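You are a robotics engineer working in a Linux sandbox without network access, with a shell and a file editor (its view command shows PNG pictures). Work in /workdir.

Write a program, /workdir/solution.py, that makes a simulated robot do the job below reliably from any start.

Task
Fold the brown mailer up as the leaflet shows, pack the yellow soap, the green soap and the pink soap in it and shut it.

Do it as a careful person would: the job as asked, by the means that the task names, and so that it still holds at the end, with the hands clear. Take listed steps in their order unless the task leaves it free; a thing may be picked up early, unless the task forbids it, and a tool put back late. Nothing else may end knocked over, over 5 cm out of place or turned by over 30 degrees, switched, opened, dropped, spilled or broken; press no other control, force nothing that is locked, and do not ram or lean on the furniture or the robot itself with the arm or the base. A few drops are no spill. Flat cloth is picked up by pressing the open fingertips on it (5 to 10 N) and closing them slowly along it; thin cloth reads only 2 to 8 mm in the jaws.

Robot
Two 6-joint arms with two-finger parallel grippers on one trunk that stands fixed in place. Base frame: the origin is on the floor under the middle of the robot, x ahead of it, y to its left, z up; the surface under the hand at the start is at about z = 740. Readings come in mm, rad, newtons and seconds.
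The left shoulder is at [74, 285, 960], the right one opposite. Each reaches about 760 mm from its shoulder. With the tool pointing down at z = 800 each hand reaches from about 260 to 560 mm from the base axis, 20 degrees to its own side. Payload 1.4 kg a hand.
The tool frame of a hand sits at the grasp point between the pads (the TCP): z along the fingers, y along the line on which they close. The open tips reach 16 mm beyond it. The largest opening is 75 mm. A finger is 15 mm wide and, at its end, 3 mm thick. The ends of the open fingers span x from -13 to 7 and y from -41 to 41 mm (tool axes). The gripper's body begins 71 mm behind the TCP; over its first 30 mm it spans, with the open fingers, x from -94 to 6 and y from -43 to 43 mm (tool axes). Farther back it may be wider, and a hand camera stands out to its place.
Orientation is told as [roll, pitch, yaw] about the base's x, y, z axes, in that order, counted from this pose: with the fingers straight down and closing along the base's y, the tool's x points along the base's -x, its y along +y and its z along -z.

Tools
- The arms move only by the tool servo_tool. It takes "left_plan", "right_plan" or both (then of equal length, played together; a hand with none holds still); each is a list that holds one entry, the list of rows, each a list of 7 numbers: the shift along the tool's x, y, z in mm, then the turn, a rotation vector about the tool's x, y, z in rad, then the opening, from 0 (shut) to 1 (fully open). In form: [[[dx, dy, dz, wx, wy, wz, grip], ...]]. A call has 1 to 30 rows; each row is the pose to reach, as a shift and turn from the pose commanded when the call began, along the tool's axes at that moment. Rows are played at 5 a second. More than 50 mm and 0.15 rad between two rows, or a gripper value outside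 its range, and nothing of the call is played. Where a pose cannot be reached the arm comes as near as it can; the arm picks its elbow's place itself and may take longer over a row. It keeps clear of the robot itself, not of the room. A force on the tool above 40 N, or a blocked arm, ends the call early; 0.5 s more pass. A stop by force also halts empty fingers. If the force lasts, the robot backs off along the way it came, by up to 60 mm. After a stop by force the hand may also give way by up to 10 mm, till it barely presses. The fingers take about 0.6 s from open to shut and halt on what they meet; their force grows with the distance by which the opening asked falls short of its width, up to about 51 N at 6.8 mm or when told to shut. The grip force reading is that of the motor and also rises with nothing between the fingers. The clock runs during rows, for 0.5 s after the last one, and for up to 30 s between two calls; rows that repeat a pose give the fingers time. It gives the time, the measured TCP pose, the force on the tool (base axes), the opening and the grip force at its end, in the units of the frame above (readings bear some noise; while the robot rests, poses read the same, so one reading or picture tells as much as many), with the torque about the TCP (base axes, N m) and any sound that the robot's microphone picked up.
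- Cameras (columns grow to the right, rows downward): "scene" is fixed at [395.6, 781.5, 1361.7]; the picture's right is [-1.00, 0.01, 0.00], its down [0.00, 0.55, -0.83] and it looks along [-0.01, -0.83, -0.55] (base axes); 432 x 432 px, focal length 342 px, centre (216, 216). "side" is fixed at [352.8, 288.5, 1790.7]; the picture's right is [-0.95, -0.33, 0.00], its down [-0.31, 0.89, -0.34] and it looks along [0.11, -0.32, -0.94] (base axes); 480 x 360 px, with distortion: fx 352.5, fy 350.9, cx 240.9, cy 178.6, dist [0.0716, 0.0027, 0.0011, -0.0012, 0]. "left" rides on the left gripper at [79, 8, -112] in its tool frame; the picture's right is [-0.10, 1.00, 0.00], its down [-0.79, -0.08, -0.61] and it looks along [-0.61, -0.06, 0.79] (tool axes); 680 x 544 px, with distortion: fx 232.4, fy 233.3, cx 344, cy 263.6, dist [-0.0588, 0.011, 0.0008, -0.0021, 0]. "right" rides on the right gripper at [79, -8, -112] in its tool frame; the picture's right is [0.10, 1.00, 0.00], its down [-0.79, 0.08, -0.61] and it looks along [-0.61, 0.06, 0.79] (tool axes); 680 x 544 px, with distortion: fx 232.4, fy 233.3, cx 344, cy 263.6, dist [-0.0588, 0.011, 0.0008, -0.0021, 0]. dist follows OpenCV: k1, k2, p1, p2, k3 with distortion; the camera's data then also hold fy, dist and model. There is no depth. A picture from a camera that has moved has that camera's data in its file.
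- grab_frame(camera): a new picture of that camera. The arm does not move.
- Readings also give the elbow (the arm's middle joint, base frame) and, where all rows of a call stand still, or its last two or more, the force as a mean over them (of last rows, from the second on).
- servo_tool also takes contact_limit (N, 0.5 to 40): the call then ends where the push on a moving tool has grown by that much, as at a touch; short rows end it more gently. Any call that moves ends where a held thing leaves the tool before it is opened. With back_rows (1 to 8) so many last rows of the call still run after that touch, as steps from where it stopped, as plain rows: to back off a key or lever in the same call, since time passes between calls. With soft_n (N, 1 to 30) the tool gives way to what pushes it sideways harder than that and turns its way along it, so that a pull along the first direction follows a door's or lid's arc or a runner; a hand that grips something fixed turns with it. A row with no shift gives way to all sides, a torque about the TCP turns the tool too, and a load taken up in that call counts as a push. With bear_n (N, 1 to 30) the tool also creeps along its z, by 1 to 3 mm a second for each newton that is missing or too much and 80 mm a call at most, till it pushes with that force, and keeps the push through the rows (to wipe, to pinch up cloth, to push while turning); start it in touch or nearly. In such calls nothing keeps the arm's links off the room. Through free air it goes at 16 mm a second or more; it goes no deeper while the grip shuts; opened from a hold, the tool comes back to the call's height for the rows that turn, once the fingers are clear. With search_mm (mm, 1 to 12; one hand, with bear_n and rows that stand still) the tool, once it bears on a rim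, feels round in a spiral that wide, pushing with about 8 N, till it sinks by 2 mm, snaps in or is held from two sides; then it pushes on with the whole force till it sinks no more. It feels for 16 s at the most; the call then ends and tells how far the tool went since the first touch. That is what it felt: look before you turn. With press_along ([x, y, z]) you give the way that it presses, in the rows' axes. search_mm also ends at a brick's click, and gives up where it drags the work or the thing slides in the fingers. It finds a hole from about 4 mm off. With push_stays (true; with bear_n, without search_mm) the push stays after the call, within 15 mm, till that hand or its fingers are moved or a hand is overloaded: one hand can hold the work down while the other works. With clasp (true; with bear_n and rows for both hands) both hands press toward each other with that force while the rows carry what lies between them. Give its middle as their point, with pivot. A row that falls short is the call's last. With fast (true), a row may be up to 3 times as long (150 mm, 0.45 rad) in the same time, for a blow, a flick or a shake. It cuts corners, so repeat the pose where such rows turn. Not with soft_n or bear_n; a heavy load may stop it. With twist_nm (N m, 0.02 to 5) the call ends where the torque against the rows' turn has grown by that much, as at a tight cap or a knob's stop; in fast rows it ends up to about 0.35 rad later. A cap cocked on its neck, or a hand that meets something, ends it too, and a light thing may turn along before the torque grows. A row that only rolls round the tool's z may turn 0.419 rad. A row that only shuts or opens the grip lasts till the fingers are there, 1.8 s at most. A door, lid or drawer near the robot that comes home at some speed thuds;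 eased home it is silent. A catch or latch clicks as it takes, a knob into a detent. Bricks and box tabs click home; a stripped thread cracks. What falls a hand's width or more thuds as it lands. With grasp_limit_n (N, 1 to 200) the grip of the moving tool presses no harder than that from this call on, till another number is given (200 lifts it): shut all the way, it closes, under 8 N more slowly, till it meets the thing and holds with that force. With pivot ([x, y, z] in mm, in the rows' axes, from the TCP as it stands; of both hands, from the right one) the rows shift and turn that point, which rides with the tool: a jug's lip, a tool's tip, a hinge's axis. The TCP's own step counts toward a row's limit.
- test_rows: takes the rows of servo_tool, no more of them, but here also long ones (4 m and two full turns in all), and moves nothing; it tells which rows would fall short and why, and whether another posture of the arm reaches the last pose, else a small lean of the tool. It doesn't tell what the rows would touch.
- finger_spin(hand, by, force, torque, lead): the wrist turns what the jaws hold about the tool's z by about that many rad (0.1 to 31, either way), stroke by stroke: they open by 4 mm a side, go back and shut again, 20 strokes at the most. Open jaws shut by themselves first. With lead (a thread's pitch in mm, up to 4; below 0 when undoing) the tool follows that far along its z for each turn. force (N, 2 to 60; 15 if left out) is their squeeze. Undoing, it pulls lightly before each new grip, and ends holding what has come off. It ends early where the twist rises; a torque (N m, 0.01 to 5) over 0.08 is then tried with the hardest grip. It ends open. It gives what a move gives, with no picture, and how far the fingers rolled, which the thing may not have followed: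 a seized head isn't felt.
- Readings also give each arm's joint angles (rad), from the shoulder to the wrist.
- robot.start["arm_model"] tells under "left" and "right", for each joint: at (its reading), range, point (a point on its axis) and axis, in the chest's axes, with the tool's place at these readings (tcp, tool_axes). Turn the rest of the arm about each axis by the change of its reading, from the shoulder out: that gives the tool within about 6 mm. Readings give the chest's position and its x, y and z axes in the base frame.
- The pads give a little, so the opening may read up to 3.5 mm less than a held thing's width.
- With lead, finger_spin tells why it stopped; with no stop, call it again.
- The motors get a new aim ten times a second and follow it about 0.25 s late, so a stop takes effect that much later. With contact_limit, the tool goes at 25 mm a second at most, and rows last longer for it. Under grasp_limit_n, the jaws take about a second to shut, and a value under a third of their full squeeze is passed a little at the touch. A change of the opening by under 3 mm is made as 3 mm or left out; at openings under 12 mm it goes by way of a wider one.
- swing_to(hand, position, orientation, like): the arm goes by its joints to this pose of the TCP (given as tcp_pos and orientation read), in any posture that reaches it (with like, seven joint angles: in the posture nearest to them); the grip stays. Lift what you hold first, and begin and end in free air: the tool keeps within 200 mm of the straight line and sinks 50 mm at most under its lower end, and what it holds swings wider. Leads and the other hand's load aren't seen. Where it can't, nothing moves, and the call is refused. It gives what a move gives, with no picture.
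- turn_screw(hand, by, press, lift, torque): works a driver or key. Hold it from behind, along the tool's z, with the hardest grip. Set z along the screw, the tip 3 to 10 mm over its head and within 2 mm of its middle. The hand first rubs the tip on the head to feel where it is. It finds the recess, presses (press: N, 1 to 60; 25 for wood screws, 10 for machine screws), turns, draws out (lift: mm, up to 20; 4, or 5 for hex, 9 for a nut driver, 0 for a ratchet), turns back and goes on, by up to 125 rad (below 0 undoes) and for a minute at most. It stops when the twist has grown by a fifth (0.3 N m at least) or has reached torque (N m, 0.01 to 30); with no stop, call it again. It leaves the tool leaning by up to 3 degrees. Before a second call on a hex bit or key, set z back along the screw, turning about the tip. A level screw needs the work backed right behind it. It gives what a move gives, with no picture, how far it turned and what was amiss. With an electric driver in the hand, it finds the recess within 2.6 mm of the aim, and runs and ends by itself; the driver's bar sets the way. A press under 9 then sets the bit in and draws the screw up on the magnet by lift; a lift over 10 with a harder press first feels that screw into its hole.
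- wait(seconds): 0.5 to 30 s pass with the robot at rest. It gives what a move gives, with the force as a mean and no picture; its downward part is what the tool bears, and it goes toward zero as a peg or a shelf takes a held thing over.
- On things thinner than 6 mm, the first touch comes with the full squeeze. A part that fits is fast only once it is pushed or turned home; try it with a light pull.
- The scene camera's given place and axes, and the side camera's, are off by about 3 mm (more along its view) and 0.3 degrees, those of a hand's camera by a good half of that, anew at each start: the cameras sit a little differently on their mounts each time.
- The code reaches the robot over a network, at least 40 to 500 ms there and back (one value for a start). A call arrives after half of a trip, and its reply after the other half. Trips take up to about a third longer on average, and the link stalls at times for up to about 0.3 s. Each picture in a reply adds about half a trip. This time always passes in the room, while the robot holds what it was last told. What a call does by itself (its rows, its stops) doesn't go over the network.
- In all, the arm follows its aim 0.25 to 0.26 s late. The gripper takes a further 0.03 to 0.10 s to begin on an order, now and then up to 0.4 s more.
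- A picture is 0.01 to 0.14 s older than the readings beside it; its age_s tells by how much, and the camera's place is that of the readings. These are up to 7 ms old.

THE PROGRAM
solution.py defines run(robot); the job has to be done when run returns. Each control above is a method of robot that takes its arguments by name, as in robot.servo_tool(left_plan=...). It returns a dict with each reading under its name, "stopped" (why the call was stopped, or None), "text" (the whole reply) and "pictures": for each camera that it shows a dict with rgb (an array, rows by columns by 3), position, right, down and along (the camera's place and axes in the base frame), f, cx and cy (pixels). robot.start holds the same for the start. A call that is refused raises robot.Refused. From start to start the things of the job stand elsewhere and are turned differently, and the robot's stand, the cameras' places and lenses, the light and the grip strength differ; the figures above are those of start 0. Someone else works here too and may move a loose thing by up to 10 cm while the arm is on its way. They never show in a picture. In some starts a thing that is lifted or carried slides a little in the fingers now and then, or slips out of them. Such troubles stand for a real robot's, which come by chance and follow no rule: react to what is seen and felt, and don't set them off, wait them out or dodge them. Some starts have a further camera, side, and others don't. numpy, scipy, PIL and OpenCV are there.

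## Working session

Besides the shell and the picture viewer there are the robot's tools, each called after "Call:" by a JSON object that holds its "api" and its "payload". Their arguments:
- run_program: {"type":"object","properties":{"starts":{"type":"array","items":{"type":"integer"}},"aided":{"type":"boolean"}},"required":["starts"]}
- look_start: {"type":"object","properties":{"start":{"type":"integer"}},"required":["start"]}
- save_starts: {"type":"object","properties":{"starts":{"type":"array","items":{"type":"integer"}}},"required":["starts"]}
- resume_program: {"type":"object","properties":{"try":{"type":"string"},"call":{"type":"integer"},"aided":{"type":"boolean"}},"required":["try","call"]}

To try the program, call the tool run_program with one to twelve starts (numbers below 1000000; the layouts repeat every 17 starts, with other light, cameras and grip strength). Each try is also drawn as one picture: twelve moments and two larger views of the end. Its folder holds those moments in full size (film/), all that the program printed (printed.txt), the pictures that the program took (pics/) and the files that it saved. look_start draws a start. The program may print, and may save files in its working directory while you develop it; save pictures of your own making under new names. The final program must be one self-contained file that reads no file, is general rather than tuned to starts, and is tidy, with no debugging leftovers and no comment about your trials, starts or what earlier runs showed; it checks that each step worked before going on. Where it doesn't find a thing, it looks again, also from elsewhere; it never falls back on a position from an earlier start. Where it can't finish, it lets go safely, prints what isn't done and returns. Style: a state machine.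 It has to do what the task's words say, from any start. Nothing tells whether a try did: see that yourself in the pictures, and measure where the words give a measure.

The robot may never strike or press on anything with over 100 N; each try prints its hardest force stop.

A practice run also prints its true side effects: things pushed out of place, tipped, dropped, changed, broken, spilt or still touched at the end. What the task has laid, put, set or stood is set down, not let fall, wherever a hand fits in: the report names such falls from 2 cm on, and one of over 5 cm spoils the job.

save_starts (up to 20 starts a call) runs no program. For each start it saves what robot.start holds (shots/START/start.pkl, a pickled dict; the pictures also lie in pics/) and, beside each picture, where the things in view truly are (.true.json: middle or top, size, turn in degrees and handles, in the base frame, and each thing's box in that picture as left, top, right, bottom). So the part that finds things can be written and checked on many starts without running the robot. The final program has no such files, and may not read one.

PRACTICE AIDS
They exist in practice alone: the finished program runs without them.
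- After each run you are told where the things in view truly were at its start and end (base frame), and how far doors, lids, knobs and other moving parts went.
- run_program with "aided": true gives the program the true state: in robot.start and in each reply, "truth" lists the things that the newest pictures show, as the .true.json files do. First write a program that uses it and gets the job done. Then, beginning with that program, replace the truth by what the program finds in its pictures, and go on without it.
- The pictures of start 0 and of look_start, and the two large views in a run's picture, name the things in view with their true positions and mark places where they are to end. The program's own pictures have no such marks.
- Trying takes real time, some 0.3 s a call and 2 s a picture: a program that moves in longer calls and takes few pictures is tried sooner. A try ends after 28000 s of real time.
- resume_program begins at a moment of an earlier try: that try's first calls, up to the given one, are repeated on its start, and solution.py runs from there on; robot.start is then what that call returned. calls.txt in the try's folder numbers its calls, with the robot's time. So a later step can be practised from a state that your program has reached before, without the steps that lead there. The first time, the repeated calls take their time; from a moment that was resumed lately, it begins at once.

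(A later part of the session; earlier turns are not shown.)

```bash
cd /workdir; ls; wc src/*; cat src/p6_job.py
```

```text
build.sh
dev
pics
runs
shots
solution.py
src
start0
tmp
tools.py
  237  1396  8828 src/p1_geometry.py
  119   748  5281 src/p2_mailer.py
  569  3827 30428 src/p3_sight.py
  249  1371 11992 src/p4_motion.py
  125   778  5033 src/p5_poses.py
  741  4115 37946 src/p6_job.py
 2040 12235 99508 total
# ----------------------------------------------------------------------------------------- the job

class State(Enum):
    """The states; each value names the method that carries it out."""
    RECOVER = 'recover'
    FIND = 'find'
    FIND_SOAP = 'find_soap'
    MOVE_SOAP = 'move_soap'
    STAND_UP = 'stand_up'
    CENTRE = 'centre'
    BACK_EAR = 'fold_back_ear'
    BACK_WALL = 'raise_back_wall'
    FRONT_WALL = 'raise_front_wall'
    FRONT_EAR = 'fold_front_ear'
    SIDE_WALL = 'roll_side_wall'
    PACK = 'pack'
    CREASE_WINGS = 'crease_wings'
    CREASE_TUCK = 'crease_tuck'
    WINGS_IN = 'put_wings_in'
    TUCK_IN = 'put_tuck_in'
    PRESS_HOME = 'press_home'
    DONE = 'done'


class Job(Hands):
    """The state machine. Every state begins and ends with both hands clear above the mailer."""

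    TRIES = 4
    SOAP_LEAN = 27  # the lean of a grip that keeps the hand clear of the upright lid

    def __init__(self, robot):
        super().__init__(robot)
        self.found = self.troubled = False
        self.home = self.first_home = None
        self.soaps = {}  # the poses of those on the mat
        self.packed = {}  # the x of each in the mailer
        self.lifted = None  # the last one that was in a hand
        self.tries = Counter()

    def run(self):
        state, *subject = step = self.decide()
        while state is not State.DONE and self.tries[step] < self.TRIES:
            self.tries[step] += 1
            self.carry_out(state, subject)
            state, *subject = step = self.decide()
        print('The mailer is folded, packed and shut.' if state is State.DONE else f'Not done: {self.left_to_do()}.')

    def carry_out(self, state, subject):
        self.arms.heard = ''
        try:
            getattr(self, state.value)(*subject)
            self.survey()
        except (Trouble, self.robot.Refused) as trouble:
            self.note_trouble(state, trouble)
        else:
            self.troubled = False
            del self.tries[State.RECOVER, ]

    def note_trouble(self, state, trouble):
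        print(f'Trouble in {state.name}: {trouble}')
        self.troubled = True

    def left_to_do(self):
        folding = ['folding the walls'] * any(('outer', side) not in self.model.locked for side in BOTH)
        packing = [f'packing the {name} soap' for name in SOAP_HUES if name not in self.packed]
        return ', '.join(folding + packing + ['shutting the lid'])

    def decide(self):
        """The next state and its subject, from what the model shows."""
        angle, walls = self.model.angle, [side for side in BOTH if ('outer', side) not in self.model.locked]
        if not self.found:
            return State.FIND,
        if self.troubled:
            return State.RECOVER,
        if angle('floor') > 8:
            return State.STAND_UP,
        for name, soap in self.soaps.items():
            awkward = self.awkward(soap, 18 if self.tries[State.PACK, name] else 14)
            if (self.crowds(soap) if walls else awkward) and self.tries[State.MOVE_SOAP, name] < self.TRIES:
                return State.MOVE_SOAP, name
        if max(angle(('outer', side)) for side in BOTH) < 25:
            flat = bool(angle('back') < 25)
            if self.off(self.first_home if flat else self.home) and self.tries[State.CENTRE, flat] < self.TRIES:
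                return State.CENTRE, flat
            for side in BOTH:
                if flat and angle(('back_ear', side)) < 82:
                    return State.BACK_EAR, side
            if flat:
                return State.BACK_WALL,
            if angle('front') < 72:
                return State.FRONT_WALL,
        for side in walls:
            if angle(('front_ear', side)) < 82 and angle(('outer', side)) < 25:
                return State.FRONT_EAR, side
        if walls:
            return State.SIDE_WALL, max(walls, key=lambda side: angle(('outer', side)) - 10 * (side == self.nearer_hand()))
        for name in SOAP_HUES:
            if name not in self.packed:
                return State.PACK if name in self.soaps else State.FIND_SOAP, name
        if angle('lid') < 25:
            if min(angle(('wing', side)) for side in BOTH) < 45:
                return State.CREASE_WINGS,
            return (State.CREASE_TUCK,) if angle('tuck') < 45 else (State.WINGS_IN,)
        if angle('lid') < 56 or angle('tuck') < 82:
            return State.TUCK_IN,
        return (State.PRESS_HOME,) if angle('lid') < 86 else (State.DONE,)

    # ---- looking round

    def survey(self):
        """Takes the hands to where they wait, and looks with both."""
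        place, tries = on_table(*np.clip(self.model.place[:2, 3], (360, -70), (440, 70))), self.tries[State.RECOVER, ]
        self.move(BOTH, Way(LOOKOUTS[tries - 1] if tries > 1 else READY, place=place), grip=WIDEST, grasp_limit_n=200)
        for side in sorted(self.arms.adrift):
            self.arms.swing(side, self.arms.goal[side])
        self.note_soaps(self.look(BOTH, slid=6, least=0.46 - 0.03 * tries, farthest=np.inf))
        self.model.note_rest()

    def recover(self):
        """Puts back a soap that is still held, lets go, draws the hands out, and doubts every loose crease."""
        for side, load in list(self.load.items()):
            if self.holds_soap(side):
                with suppress(Trouble):
                    self.rise(side, 0 if norm(apply(self.real(side), TIP)[:2]) > 200 else 95)
                    self.put_down(side, load.lean, load.origin, apply(self.real(side), TIP)[2] - 5)
        self.load.clear()
        self.pinching.clear()
        for side in BOTH:
            with suppress(Trouble):
                self.jaws(side, max(40, self.arms.width(side) + 10), grasp_limit_n=200)
                self.move(side, backed(self.real(side), 45), step=20)
            with suppress(Trouble):
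                self.rise(side, 130)
        self.model = self.model.with_creases(self.model.state[Model.CREASES], 25)

    def fixed_views(self):
        return [self.view_of(self.picture(camera)) for camera in self.robot.start['pictures'] if camera not in SIDE_NAME.values()]

    def find(self):
        """Finds the blank and the soaps, and chooses where to work. Each try looks from another place."""
        lookout = LOOKOUTS[self.tries[State.FIND, ] - 1]
        for side in BOTH:
            self.arms.swing(side, self.for_arm(side, Way(lookout, place=on_table(*HOME)))[0])
        self.jaws(BOTH, WIDEST)
        views = []
        for side in BOTH:
            picture = self.picture(SIDE_NAME[side])
            mount, seen = find_mount(View(picture, side), self.arms.width(side))
            self.mount[side] = mount if seen > 0.4 else self.mount[side]
            views.append(self.view_of(picture, side))
        fixed = self.fixed_views()
        place, fit = max(find_blank(fixed), find_blank(views), key=lambda found: found[1])
        if fit < 0.3:
            raise Trouble('the blank is not seen')
        self.model = Model(place)
        views = self.look(BOTH, farthest=np.inf) + fixed
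        self.note_soaps(views)
        self.choose_home(views)
        self.found = True

    def note_soaps(self, views, least=0.8):
        """Notes where the soaps are that these pictures show. The nearest view counts."""
        place, seen = self.model.place, []
        for view in views:
            lost = {self.lifted} & SOAP_HUES.keys() - self.soaps.keys() - self.packed.keys()
            for name, soap in find_soaps(view, lost, place, least).items():
                if self.model.locked and in_mailer(place, soap[:3, 3]):  # it has slipped and fallen in
                    self.note_packed(name, apply(inv(place), soap[:3, 3])[0])
            view.hide(map(apply, self.model.frames, OUTLINE))
            seen += [(norm(soap[:3, 3] - view.eye) * (1 if view.side else 0.4), name, soap)
                     for name, soap in find_soaps(view, SOAP_HUES.keys() - self.packed.keys(), place, least).items()]
        for _, name, soap in sorted(seen, key=lambda item: -item[0]):
            if name not in self.packed:
                self.soaps[name] = soap

    def note_packed(self, name, x):
        self.packed[name] = x
        self.model.cover_floor()

    def choose_home(self, views):
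        """Where the mailer is worked on: midway between the soaps, and short of what stands behind the flat blank."""
        ys = [soap[1, 3] for soap in self.soaps.values()]
        y = np.clip((min([y for y in ys if y > 0], default=300) + max([y for y in ys if y < 0], default=-300)) / 2, -20, 20)
        far = max(apply(self.model.place, outline)[:, 0].max() for outline in OUTLINE)
        while far < 660 and on_mat(views, far + 20, y, 0, 100) > 0.85:
            far += 10
        self.home, self.first_home = on_table(HOME[0], y), on_table(np.clip(far - 273, 300, 360), y)

    def check(self, name, least):
        """Raises Trouble unless the last look has shown a crease bent this far, on a floor that lies flat."""
        if self.model.angle(name) < least or self.model.angle('floor') > 8:
            raise Trouble(f'the crease {name} is not bent as it should be')

    def off(self, home, slack=1):
        distance, angle = apart(self.model.place, home)
        return distance > 22 * slack or angle > 7 * slack

    # ---- placing the mailer

    def stand_up(self):
        """Presses a blank that has toppled backward down onto its floor again, by a side strip."""
        def on_strip(angle, clear=0):
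            return from_front(apply(about(BACK_CREASE, EX, -angle), (140, -15, HALF)) + clear * EZ, 15, 15)

        side, angle = self.nearer_hand(), self.model.angle('floor')
        self.move(side, on_strip(angle, 70), on_strip(angle, 20), grip=0)
        self.move(side, *map(on_strip, np.linspace(angle, 0, 8)), step=6, hold=3)
        self.move(side, on_strip(0, 8), step=2)
        self.rise(side, 130)
        self.model.expect('floor', 0)

    def centre(self, flat):
        """Slides the mailer to its place under two fingertips."""
        start, goal = self.model.place, self.first_home if flat else self.home
        press = 3.5 + 1.5 * self.tries[State.CENTRE, flat]
        spots = np.array([(x, y, 0) for x in range(-210, 211, 10) for y in range(-100, 200, 10)], float)
        spots = spots[(panel_at(spots[:, None] + 24 * np.vstack([np.eye(3), -np.eye(3)])) != 255).all(1)]
        if any(self.model.angle(name) > 8 for name in INDEX):
            spots = spots[(np.abs(spots[:, 0]) > 145) & (np.abs(spots[:, 1]) < 25)]

        def finger(side, z, force=0):
            wanted = (390, -130 * side, TABLE)
            spot = min(spots, key=lambda p: sum(norm(apply(T, p) - wanted) ** 2 for T in (start, goal)))
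            return Way(from_front((0, 0, z), 8), force=-force * EZ, place=on_table(*apply(start, spot)[:2]))

        def tips():
            return np.array([apply(self.true_pose(side), TIP) for side in BOTH])

        def drag(side):
            now, tip = self.model.place, apply(self.true_pose(side), TIP)
            shifts = [apply(between(now, goal, share) @ inv(now), tip) - tip for share in np.linspace(0, 1, 9)]
            return [Way(self.held(side), force=-press * EZ, place=shifted(now, *shift[:2])) for shift in shifts]

        self.move(BOTH, lambda side: [finger(side, 100), finger(side, 22)], grip=0)
        self.look(BOTH)
        if apart(self.model.place, start)[0] > 12:
            return
        self.move(BOTH, lambda side: [finger(side, 1.5), finger(side, 0, press)], step=8)
        for _ in range(3):
            before = tips()
            self.move(BOTH, drag, step=14)
            expected = carried(before, tips()) @ self.model.place
            self.model.put(expected, 10, 5)
            self.look(BOTH, free=False, farthest=80)
            if not self.off(goal, 0.6) or self.off(expected):
                break
        self.move(BOTH, lambda side: [Way(self.real(side), force=-2 * EZ), *(shifted(self.real(side), z=z) for z in (10, 100))])

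    def carry_home(self, sides):
        """Slides the mailer to its place with hands that grip it."""
        if apart(self.model.place, self.home)[0] > 8 or apart(self.model.place, self.home)[1] > 3:
            self.move(sides, lambda side: [Way(shifted(self.held(side), z=z), place=place)
                                           for z, place in ((2, None), (2, self.home), (0, self.home))], step=18)
            self.model.put(self.home, 6, 3)

    # ---- front and back walls, and their ears

    def pin(self, side, T, force):
        """Holds the blank down with the shut fingertips. Returns the Way that does so."""
        way = Way(shifted(T, z=-1), force=-force * EZ)
        self.move(side, T, way, step=7)
        return way

    def push_flap(self, side, pin, ways, step):
        """One hand goes through these Ways, while the one that pins the blank pushes back."""
        holding = self.held(-side)
        back = [Way(holding, force=pin.force + way.force * (1, -1, 0)) for way in ways]
        self.move(BOTH, lambda hand: ways if hand == side else back, step=step)

    def fold_flap(self, side, pin, name, finger, crease, length, force, slant, lowest):
        """With a fingertip under a raised flap, folds it far over, so that it springs back to upright.

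        The finger begins with this slant, and with its tip at the height `lowest`.
        """
        first = np.clip(self.model.angle(name), 12, 60)
        under = np.clip((length * sin(first) - lowest) / cos(slant), 9, 0.36 * length)

        def lifting(a):
            lean = np.interp(a, (35, 70), (slant, 20))
            z = max(length * sin(a) - under * cos(lean), lowest)
            return finger(crease + length * cos(a) - under * sin(lean), z, lean, -0.6 * force, 0.25 * force)

        def pressing(a, f):
            reach, lean = 0.77 * length, np.interp(a, (90, 150), (20, 10))
            return finger(crease + reach * cos(a) + HALF * sin(a), reach * sin(a) - HALF * cos(a), lean, -f * sin(a), f * cos(a))

        self.push_flap(side, pin, [lifting(a) for a in np.linspace(first, 70, 10)], 10)
        self.model.expect(name, 50, 25)
        self.look(side, free=False)
        if self.model.angle(name) < 35:
            self.move(side, finger(crease + length + 8, 75, 15))
            return
        over = [pressing(a, force * np.interp(a, (78, 156), (0.5, 1))) for a in np.linspace(78, 156, 7)]
        self.push_flap(side, pin, over, 12)
        self.arms.wait(5)
        self.push_flap(side, pin, [pressing(135, force / 3), pressing(112, 0), pressing(90, 0), finger(crease + 14, 90, 10)], 20)
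        self.model.expect(name, 85, 22)

    def fold_back_ear(self, side):
        """Pries an ear up by its cut edge till it leaves room for a fingertip, and then folds it."""
< truncated lines 319-482 >
...-side, Way(holding, force=-8 * EZ), step=12)
        lifting = (20, 40, 15, 0), (32, 35, 22, 0), (45, 30, 28, 30), (60, 25, 28, 60)
        self.move(side, *(roller(under_strip(a, a / 5, a / 5, 40), *rest) for a, *rest in lifting), step=14)
        self.expect_strip(side, 66, 7, 6, 7)
        self.look(side, slid=5, tipped=1)
        self.check(('outer', side), 45)
        self.move(side, roller(under_strip(73, 14, 16, 42), 25, grip=66), roller(under_strip(82, 18, 30, 42), 25, grip=66),
                  roller(under_strip(88, 22, 45, 40), 27, grip=64), OVER_WALL, step=14, contact_limit=16)
        self.expect_strip(side, 90, 60, 14, 8)

    def raise_curled_strip(self, side):
        """A strip that was rolled before has to be pushed by its outer wall, or it would land on the ears."""
        first = min(self.model.angle(('outer', side)), 80)
        self.move(-side, Way(self.held(-side), force=-8 * EZ), step=12)
        self.move(side, behind_wall(first, 35, 70), behind_wall(first, 35, 25), grip=WIDEST)
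        self.look(side, slid=5)
        self.move(side, behind_wall(first, 20), *map(behind_wall, np.linspace(first, 84, 5)), OVER_WALL,
                  step=14, contact_limit=16)
        self.model.expect(('outer', side), 86, 7)

    def click_home(self, side):
        """Pinches a rolled wall and strokes it downward, harder each time, till its tabs click."""
        for squeeze in (8, 9, 12, 14):
            if 'heard: click' not in self.arms.heard:
                self.move(side, roller((90, 22), grip=14), grip=14, hold=1, grasp_limit_n=200, may_stop=True)
                self.move(side, self.held(side), grip=0, hold=3, grasp_limit_n=squeeze)
                self.move(side, shifted(self.held(side), z=-13), step=4, hold=1, may_stop=True)
        if 'heard: click' in self.arms.heard:
            self.model.lock(side)

    def expect_strip(self, side, outer, top, inner, sd):
        for name, angle in (('outer', outer), ('top', top), ('inner', inner)):
            self.model.expect((name, side), angle, sd)

    # ---- soaps

    def hand_for(self, soap):
        return RIGHT if soap[1, 3] < self.home[1, 3] else LEFT

    def ease_at(self, soap, lean):
        side = self.hand_for(soap)
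        return min(ease(side, self.model.as_read(side, soap @ on_soap(lean, z))) for z in (0, 45))

    def crowds(self, soap, room=280):
        """Whether a soap lies where the blank or a hand will be."""
        x, y = soap[:2, 3]
        return np.hypot(x - np.clip(x, self.first_home[0, 3], self.home[0, 3]), y - self.home[1, 3]) < room

    def awkward(self, soap, margin):
        """Whether a soap can't be taken with the grip that packing needs."""
        return self.ease_at(soap, self.SOAP_LEAN) < margin

    def find_soap(self, name):
        """Looks for a soap with the fixed cameras, then with the hands from several places."""
        least = 0.85 - 0.06 * self.tries[State.FIND_SOAP, name]
        self.note_soaps(self.fixed_views())
        lookouts = [Way(from_front((60, -10, 150), 10, 5)), Way(from_side((250, 0, 190)), place=on_table(340, 0)),
                    Way(from_front((320, 0, 190), 0, 5), place=on_table(400, 0))]
        for way in lookouts:
            for side in BOTH:
                if name not in self.soaps.keys() | self.packed.keys():
                    self.move(side, way)
                    self.note_soaps([self.snap(side)], least)
                    self.move(side, Way(READY, place=self.home))

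    def take(self, name, lean, margin):
        """Lifts a soap off the mat, if the arm has this margin there. Returns the hand, and where the soap lay."""
        soap = self.soaps[name]
        side = self.hand_for(soap)
        for z, y in ((120, 15), (45, 0), (45, 0), (45, 0)):
            self.move(side, Way(on_soap(lean, z, y), place=soap), grip=WIDEST)
            aim, soap = soap, self.see_soap(side, name, soap)
            if self.hand_for(soap) != side or self.ease_at(soap, lean) < margin:
                raise Trouble(f'the {name} soap lies elsewhere now')
            if z < 100 and apart(aim, soap)[0] < 12:
                break
        self.move(side, Way(on_soap(lean), place=soap), step=15, contact_limit=15, may_stop=True)
        if np.max(np.divide(apart(soap, self.see_soap(side, name, soap)), (10, 15))) > 1:
            raise Trouble(f'the {name} soap has moved')
        self.move(side, self.held(side), grip=0, hold=2, grasp_limit_n=10)
        del self.soaps[name]
        if not self.holds_soap(side):
            raise Trouble(f'the {name} soap is not in the fingers')
        self.lifted = name
        self.load[side] = Load(apply(inv(on_soap(lean)), SOAP_CORNERS * 1.15), lean, soap)
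        clear = shifted(soap, x=max(0, 370 - soap[0, 3]))  # nearer the trunk the camera has no room to turn
        self.move(side, *(Way(on_soap(lean, CARRY), place=place) for place in (soap, clear)), step=25)
        return side, soap

    def see_soap(self, side, name, near):
        """A soap's pose from a hand's camera: of its two like ones, that which is turned about as `near` is."""
        self.arms.wait(0.5)
        self.arms.settle(side)
        self.meant[side] = self.arms.goal[side]
        del self.soaps[name]
        seen = find_soaps(self.snap(side), [name], self.model.place, 0.6).get(name)
        if seen is None or apart(seen, near)[0] > 140:
            raise Trouble(f'the {name} soap is not where it was')
        self.soaps[name] = seen
        return min(both_ways(seen), key=lambda soap: apart(soap, near)[1])

    def holds_soap(self, side):
        return 36 < self.arms.width(side) < 47

    def move_soap(self, name):
        """Moves a soap to free mat, where it is out of the way and easy to take."""
        views = self.fixed_views() + [self.snap(side) for side in BOTH]
        self.note_soaps(views)
        soap, lean = max(((soap, lean) for soap in both_ways(self.soaps[name]) for lean in (0, 8, 16, 27)),
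                         key=lambda grip: min(self.ease_at(*grip), 15) + 3 * grip[0][0, 1] - grip[1] / 20)
        side = self.hand_for(soap)
        spots = [on_table(x, -side * y, z=TABLE) for x in range(340, 561, 15) for y in range(270, 430, 12)]
        spots = [spot for spot in spots if not self.crowds(spot, 302) and not self.awkward(spot, 22)]

        def merit(spot):
            others = [apart(spot, other)[0] for key, other in self.soaps.items() if key != name]
            free = max(on_mat(views, *spot[:2, 3], 55, 50) + 0.3 * (apart(spot, soap)[0] < 60), 0.5)
            return min(free, 0.95) + min([*others, 110]) / 100 - apart(spot, soap)[0] / 2000

        spot = max(spots, key=merit)
        self.soaps[name] = soap
        side, start = self.take(name, lean, 0)
        spot[2, 3] = start[2, 3]
        self.put_down(side, lean, spot)
        self.rise(side, 130)
        self.note_soaps([self.snap(side)])

    def put_down(self, side, lean, spot, height=CARRY):
        """Carries a soap to a spot on the mat, and sets it down."""
        self.move(side, *(Way(on_soap(lean, z), place=spot) for z in (height, CARRY)), step=25)
        self.move(side, Way(on_soap(lean, -6), place=spot), step=10, contact_limit=8, may_stop=True)
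        self.load.clear()
        self.jaws(side, WIDEST, grasp_limit_n=200)

    def pack(self, name):
        """Sets a soap down in the third of the mailer that is most free."""
        side, start = self.take(name, self.SOAP_LEAN, 10)
        slot = max((1, 0, -1), key=lambda slot: min([45, *(abs(53 * slot * side - x) for x in self.packed.values())]))
        lean = -10 * slot

        def above(z, y=0):
            return shifted(pose(turn(EY, lean)) @ on_soap(self.SOAP_LEAN), 53 * slot, 4 + y, HALF + 0.35 * abs(lean) + z)

        aside = max(0, 160 - 53 * slot)
        self.move(side, shifted(above(CARRY, -25), x=aside + 30), shifted(above(85, -25), x=aside),
                  above(85, -20), above(74, -6), step=30)
        self.look(side)
        self.move(side, above(30), above(-3), step=15, contact_limit=8, may_stop=True)
        if not self.holds_soap(side) or apply(self.real(side), TIP)[2] > 32:
            raise Trouble(f'the {name} soap did not go in')
        self.load.clear()
        self.jaws(side, 50)
        self.note_packed(name, 53 * slot * side)
        self.move(side, above(30), above(70, -8), above(110, -25))

    # ---- the lid

    def crease_wings(self):
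        """Takes the lid by both wings, and creases one after the other."""
        def wings(right, left):
            self.move(BOTH, lambda side: [shifted(on_wing(angle), z=-1) for angle in (right if side == RIGHT else left)])

        now = {side: self.model.angle(('wing', side)) for side in BOTH}
        self.move(BOTH, lambda side: [shifted(backed(on_wing(now[side]), 85), y=-25), backed(on_wing(now[side]), 52)], grip=40)
        self.look(BOTH)
        self.move(BOTH, lambda side: [on_wing(now[side])], step=18)
        self.pinch(BOTH)
        self.carry_home(BOTH)
        wings(np.linspace(now[RIGHT], 120, 11), np.linspace(now[LEFT], 35, 11))
        self.arms.wait(2)
        wings(np.linspace(120, 35, 9), np.linspace(35, 120, 9))
        self.arms.wait(2)
        wings(np.linspace(35, 62, 6), np.linspace(120, 62, 6))
        for side in BOTH:
            self.model.expect(('wing', side), 60, 12)
        self.let_go(BOTH, distance=70)

    def crease_tuck(self):
        """The left hand holds the lid by a wing, and the right one turns the tuck."""
        wing, lid, tuck = (self.model.angle(name) for name in (('wing', LEFT), 'lid', 'tuck'))
        self.move(BOTH, lambda side: [backed(on_tuck(lid, tuck) if side == RIGHT else on_wing(wing, lid), d) for d in (85, 60)], grip=40)
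        self.look(BOTH)
        wing, lid, tuck = (self.model.angle(name) for name in (('wing', LEFT), 'lid', 'tuck'))

        def bend(angles, **options):
            self.move(BOTH, lambda side: [on_tuck(*pair) if side == RIGHT else shifted(on_wing(wing, pair[0]), z=-1)
                                          for pair in angles], **options)

        bend([(lid, tuck)], step=20)
        self.pinch(BOTH)
        bend(np.linspace((lid, tuck), (-30, 112), 11), step=25)
        self.arms.wait(3)
        bend([(-20, 95), (-10, 75), (0, 62)], step=25)
        self.model.expect('lid', 0, 7)
        self.model.expect('tuck', 58, 12)
        self.let_go(BOTH, distance=70)

    def put_wings_in(self):
        """Both hands squeeze the wings in and lower the lid between the side walls; then one creases the lid."""
        lid, tuck = self.model.angle('lid'), self.model.angle('tuck')
        self.move(BOTH, round_wing(lid, tuck, 160, 26, 75, 20), round_wing(lid, tuck, 124, 26, 64, 12))
        self.look(BOTH)
        lid, tuck = self.model.angle('lid'), self.model.angle('tuck')
        self.move(BOTH, round_wing(lid, tuck, 105, 30, 64, 10), round_wing(lid, tuck, 88, 33, 64, 6), step=10)
        for side in BOTH:
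            self.model.expect(('wing', side), 92, 7)
        self.look(BOTH)
        self.move(BOTH, *(round_wing(angle, tuck + bend, 87, 32, 62, clear) for angle, bend, clear
                          in ((lid + 2, 4, -2), (12, 10, -3), (25, 14, -3.5), (42, 16, -3.5))), step=12)
        self.model.expect('lid', 42, 9)
        self.model.expect('tuck', tuck + 12, 9)
        self.move(RIGHT, shifted(self.held(RIGHT), 10, -8, 14), shifted(self.held(RIGHT), 10, -25, 30))
        self.move(RIGHT, poke(on_lid(42, 84, 15) + 35 * EZ, 18, 10))
        self.look(RIGHT, slid=6)
        self.check('lid', 27)
        self.move(RIGHT, poke(on_lid(40, 84, 15), 18, 10), poke(on_lid(48, 84, 15), 18, 10), step=10)
        self.move(LEFT, shifted(self.held(LEFT), 20, z=10), shifted(self.held(LEFT), 110, -20, 40))
        self.move(RIGHT, *(poke(on_lid(angle, 84, 15), 18, 10) for angle in np.linspace(52, 78, 5)), step=10, contact_limit=20)
        self.arms.wait(3)
        self.move(RIGHT, *(poke(on_lid(angle, 84, 15), 18, 10) for angle in (65, 55, 45)),
                  poke(on_lid(42, 84, 15) + 35 * EZ, 18, 10), step=15)
        self.model.expect('lid', 46, 10)
        self.model.expect('tuck', tuck, 9)

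    def put_tuck_in(self):
        """The left hand backs the mailer, and the right one draws the tuck in behind the front wall."""
        def backing(y, z):
            return poke((0, WALL_Y + y, WALL_HEIGHT + z), 48, -12)

        def at_tuck(lid, tuck, away, clear=0):
            return fork(*apply(tuck_frame(lid, tuck), (0, HALF + clear, 42))[1:], away, 70)

        def draw(*ways):
            self.move(RIGHT, *(way._replace(place=aim) for way in ways), step=8, contact_limit=22)

        self.move(RIGHT, poke((30, -85, 160), 15, 25))
        self.move(LEFT, shifted(backing(22, 45).pose, x=60), backing(22, 15), grip=0)
        self.look(LEFT)
        self.move(LEFT, backing(16, -14), backing(2, -14), step=15)
        self.move(RIGHT, at_tuck(self.model.angle('lid'), self.model.angle('tuck'), 25, 22), grip=70)
        self.look(RIGHT)
        lid, aim = min(self.model.angle('lid'), 49), self.model.place
        draw(at_tuck(self.model.angle('lid'), self.model.angle('tuck') + 5, 25))
        for tuck in (88, 106, 119, 119, 119, 119):  # both soft arms give way, so the aim goes beyond the mailer
            way = at_tuck(lid, tuck, 35 - tuck / 7.5)
            draw(way)
            self.model.expect('lid', lid + 1, 6)
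            self.model.expect('tuck', tuck - 6, 9)
            self.look(RIGHT, slid=6, free=False)
            _, short, low = np.clip(way.pose[:3, 3] - self.real(RIGHT)[:3, 3], -8, 8)
            if tuck == 119 and short < 3:
                break
            aim = aim @ pose(None, (0, 1.4 * short, 0.5 * low))
        aim = between(aim, self.model.place, 0.3)
        draw(fork(-34, 88, 16, 56), fork(-35, 85, 13, 42))
        self.model.expect('lid', 52, 7)
        self.model.expect('tuck', 128, 10)
        self.look(RIGHT, slid=5, free=False)
        self.move(RIGHT, fork(-40, 76, 12, 40, 3), fork(-44, 73, 11, 42, 5), fork(-58, 74, 9, 56, 5), step=8)
        self.move(LEFT, *(shifted(self.held(LEFT), *shift) for shift in ((0, 15, 5), (60, 20, 60), (160, -20, 80))))
        self.move(RIGHT, fork(-72, 72, 4, 58, 5), step=8)
        self.move(RIGHT, shifted(self.held(RIGHT), y=-12, z=70), step=20)
        self.model.expect('lid', 65, 12)
        self.model.expect('tuck', 90, 20)

    def press_home(self):
        lid = self.model.angle('lid')
        self.move(RIGHT, poke(on_lid(lid, 82) + 50 * EZ, 12, 8), poke(on_lid(lid, 82) + 20 * EZ, 12, 8))
        self.look(RIGHT)
        self.move(RIGHT, *(poke(on_lid(angle, 82), 12, 8) for angle in np.linspace(lid, 90, 4)),
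                  poke(on_lid(90, 82, clear=-8), 12, 8), step=8, hold=2, contact_limit=20, may_stop=True)
        self.rise(RIGHT, 150)
        self.model.expect('lid', 86, 9)
        self.model.expect('tuck', 92, 6)


def run(robot):
    Job(robot).run()
```

```bash
cd /workdir; sed -n 292,470p src/p6_job.py
```

```text
            return
        over = [pressing(a, force * np.interp(a, (78, 156), (0.5, 1))) for a in np.linspace(78, 156, 7)]
        self.push_flap(side, pin, over, 12)
        self.arms.wait(5)
        self.push_flap(side, pin, [pressing(135, force / 3), pressing(112, 0), pressing(90, 0), finger(crease + 14, 90, 10)], 20)
        self.model.expect(name, 85, 22)

    def fold_back_ear(self, side):
        """Pries an ear up by its cut edge till it leaves room for a fingertip, and then folds it."""
        ear, length, spot = ('back_ear', side), 48.2, from_front((55, 76, HALF), 10)
        edge = EAR_X + length
        self.move(BOTH, lambda hand: [at_back_ear(edge + 8, z, 10) if hand == side else Way(shifted(spot, z=z), 0) for z in (75, 16)])
        self.look(BOTH)
        pin = self.pin(-side, spot, 16)
        for _ in range(3):
            if self.model.angle(ear) > 9:
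                self.move(side, at_back_ear(edge + 6, 2, 20), step=10)
                self.fold_flap(side, pin, ear, at_back_ear, EAR_X, length, 3.5, 20, 2)
                break
            ways = [at_back_ear(edge + 6, 3, 10), at_back_ear(edge + 6, -1.5, 10, 0, -3), at_back_ear(edge, -1.5, 10, -7, -2)]
            ways += [at_back_ear(EAR_X + np.sqrt(length ** 2 - z ** 2), z - 2, 10, z / 9 - 7) for z in range(4, 37, 4)]
            self.push_flap(side, pin, ways + [at_back_ear(edge + 8, 36, 10), at_back_ear(edge + 8, 16, 15)], 7)
            self.model.expect(ear, 12, 9)
            self.look(side)
        self.rise(BOTH)

    def rise(self, sides, z=90):
        """Lifts the hands straight up till the fingertips are at least this high."""
        def ways(side):
            T = self.real(side)
            return [shifted(T, z=8), shifted(T, z=max(8, z - apply(T, TIP)[2]))]

        self.move(sides, ways)

    def raise_back_wall(self):
        """Takes the back wall by its ears, and creases it."""
        def low(angle):
            return on_back_ear(angle, angle - 2, 14, 22)

        def high(angle):
            return on_back_ear(angle, angle - 50, 28, 16)

        self.move(BOTH, backed(low(0), 52), grip=36)
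        self.look(BOTH)
        self.move(BOTH, low(0), step=15)
        self.pinch(BOTH)
        self.move(BOTH, *(shifted(low(angle), z=-1) for angle in range(5, 51, 5)), step=12)
        self.model.expect('back', 48, 9)
        self.look(BOTH, slid=6, tipped=1, free=False)
        self.check('back', 30)
        for side in BOTH:
            self.jaws(side, 24)
            self.move(side, on_back_ear(50, 25, 24, 18), high(50))
            self.pinch(side)
        self.carry_home(BOTH)
        self.move(BOTH, *(shifted(high(angle), z=-1) for angle in range(55, 98, 6)), step=12)
        self.arms.wait(10)
        self.move(BOTH, high(85), high(72), high(60), high(50), step=12)
        self.model.expect('back', 46, 10)
        self.let_go(BOTH)

    def nearer_hand(self):
        return RIGHT if self.model.place[1, 3] < 0 else LEFT

    def raise_front_wall(self):
        """One hand tips the blank by its lid, so that the other gets under the front wall; then it pins the floor."""
        side, spot = self.nearer_hand(), tool(vec(14, 14, HALF), vec(-sin(32), sin(3), -cos(32)), vec(cos(59), -sin(59), 0), TIP)
        pin = Way(shifted(spot, z=-1), force=-24 * EZ)

        def on_back(tip, y=0, z=0):
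            point = apply(inv(self.model.place) @ self.model.frames[INDEX['lid']], (55, 160, HALF))
            return Way(from_front(apply(about(BACK_CREASE, EX, -tip), point) + (0, y, z), 15, 18), 0)

        def beside(out, z, lean, push=0):
            return at_front_wall(out, z, lean, push, grip=70)

        self.move(BOTH, lambda hand: [beside(128, 110, 10), beside(128, 18, 20)] if hand == side else [on_back(0, -40, 60), on_back(0, -14, 14)])
        self.look(BOTH)
        tip = 13 if self.model.angle('front') < 15 else 0
        self.move(-side, on_back(0), on_back(tip), step=8)
        self.move(side, beside(116, 9, 24), beside(93, 7, 30), step=14)
        self.move(-side, on_back(0, -10, 10), shifted(spot, z=70), shifted(spot, z=14))
        self.move(BOTH, lambda hand: [beside(93, 7, 30, -1), beside(93, 7, 30, -3.5)] if hand == side
                  else [shifted(spot, z=4), Way(pin.pose, force=pin.force - 3.5 * EY)], step=7)
        self.model.expect('front', max(self.model.angle('front'), 24), 11)
        self.look(side, free=False)
        if self.model.angle('front') > 9:
            self.fold_flap(side, pin, 'front', at_front_wall, WALL_Y, 64, 6, 30, 7)
        self.rise(BOTH, 110)
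        for hand in BOTH:  # the floor bends the ears back a little
            self.model.expect(('front_ear', hand), -12, 8)

    def fold_front_ear(self, side):
        """One hand holds the front wall upright, and the other pushes an ear round."""
        ear, wall = ('front_ear', side), self.model.angle('front')
        self.move(-side, on_front_wall(90, 80), on_front_wall(wall, 40), grip=32)
        self.look(-side)
        self.move(-side, on_front_wall(wall), step=15)
        self.pinch(-side)
        self.move(-side, on_front_wall(91))
        self.carry_home(-side)
        self.move(-side, Way(self.held(-side), force=-10 * EZ))
        self.model.expect('front', 91, 3)
        first = min(self.model.angle(ear), 60) - 28
        self.move(side, at_front_ear(first, z=110), at_front_ear(first, z=74), grip=0)
        self.look(side, slid=5)
        self.move(side, at_front_ear(first), *(at_front_ear(a, np.interp(a, (-20, 150), (0, 4)))
                                               for a in np.linspace(first, 144, 14)), step=14)
        self.arms.wait(5)
        self.move(side, at_front_ear(125, 1), at_front_ear(95), at_front_ear(75), at_front_ear(75, z=100), step=20)
        self.model.expect(ear, 85, 25)
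        self.let_go(-side, distance=60)

    # ---- side walls

    def hold_back_wall(self, side):
        """Takes the back wall by an ear, and stands it nearly upright."""
        def grip(angle):
            return on_back_ear(angle, angle - 42, 17, 36)

        now = self.model.angle('back')
        self.move(side, *(backed(on_back_ear(now, max(lean, now - 42), 17, 36), clear)
                          for lean, clear in ((15, 60), (6, 36))), grip=34)
        self.look(side)
        now = self.model.angle('back')
        self.move(side, grip(now), step=15)
        self.pinch(side)
        self.carry_home(side)
        self.move(side, *(shifted(grip(angle), z=-1) for angle in np.linspace(now, 84, 7)), step=14)
        self.model.expect('back', 82, 6)
        self.look(side, slid=5, free=False)

    def hold_side_wall(self, side):
        self.move(side, roller((78, 110), grip=34, y=-35), roller((78, 76), grip=34, y=-22))
        self.look(side)
        self.move(side, roller((78, 30), grip=34), step=20)
        self.pinch(side)
        self.carry_home(side)

    def curled(self, side):
        return self.model.angle(('top', side)) + self.model.angle(('inner', side)) > 70

    def roll_side_wall(self, side):
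        """One hand holds the mailer; the other stands the outer wall up, and rolls the inner one over the ears."""
        first = not self.model.locked
        (self.hold_back_wall if first else self.hold_side_wall)(-side)
        (self.raise_curled_strip if self.curled(side) else self.raise_flat_strip)(side)
        self.look(side, slid=4, tipped=1)
        self.check(('outer', side), 70)
        if first:
            upright = about(BACK_CREASE, EX, np.clip(91 - self.model.angle('back'), 0, 14)) @ self.held(-side)
            self.move(-side, Way(upright, force=-8 * EZ), step=8)
            self.model.expect('back', 90, 3)
        self.move(side, roller((56, 53), 16, grip=52), roller((58, 40), 8, grip=46), roller((62, 26), 3, grip=40),
                  roller((70, 19), grip=32), roller((80, 17), grip=22), roller((87, 18), grip=14),
                  step=14, contact_limit=20, may_stop=True)
        self.expect_strip(side, 90, 72, 100, 8)
        if apply(self.real(side), TIP)[2] < 35:
            self.click_home(side)
        self.jaws(BOTH, 34, grasp_limit_n=200)
        self.move(BOTH, lambda hand: [backed(self.real(hand), 75)], step=25)
        if ('outer', side) not in self.model.locked:
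            raise Trouble('the tabs did not click')

    def raise_flat_strip(self, side):
        """The holding hand tips the mailer, so that this one gets under the side strip."""
        self.move(side, roller((250, 100), 40, 10), roller((250, 45), 40, 10))
        self.look(side, slid=5)
        self.check('back', 65)
        holding = self.held(-side)
        self.move(-side, about(FLOOR_EDGE, EY, 14) @ holding, step=12)
        self.move(side, roller((245, 22), 40, 10), roller((205, 18), 40, 10), step=20)
        self.move(-side, Way(holding, force=-8 * EZ), step=12)
        lifting = (20, 40, 15, 0), (32, 35, 22, 0), (45, 30, 28, 30), (60, 25, 28, 60)
        self.move(side, *(roller(under_strip(a, a / 5, a / 5, 40), *rest) for a, *rest in lifting), step=14)
        self.expect_strip(side, 66, 7, 6, 7)
        self.look(side, slid=5, tipped=1)
        self.check(('outer', side), 45)
        self.move(side, roller(under_strip(73, 14, 16, 42), 25, grip=66), roller(under_strip(82, 18, 30, 42), 25, grip=66),
```

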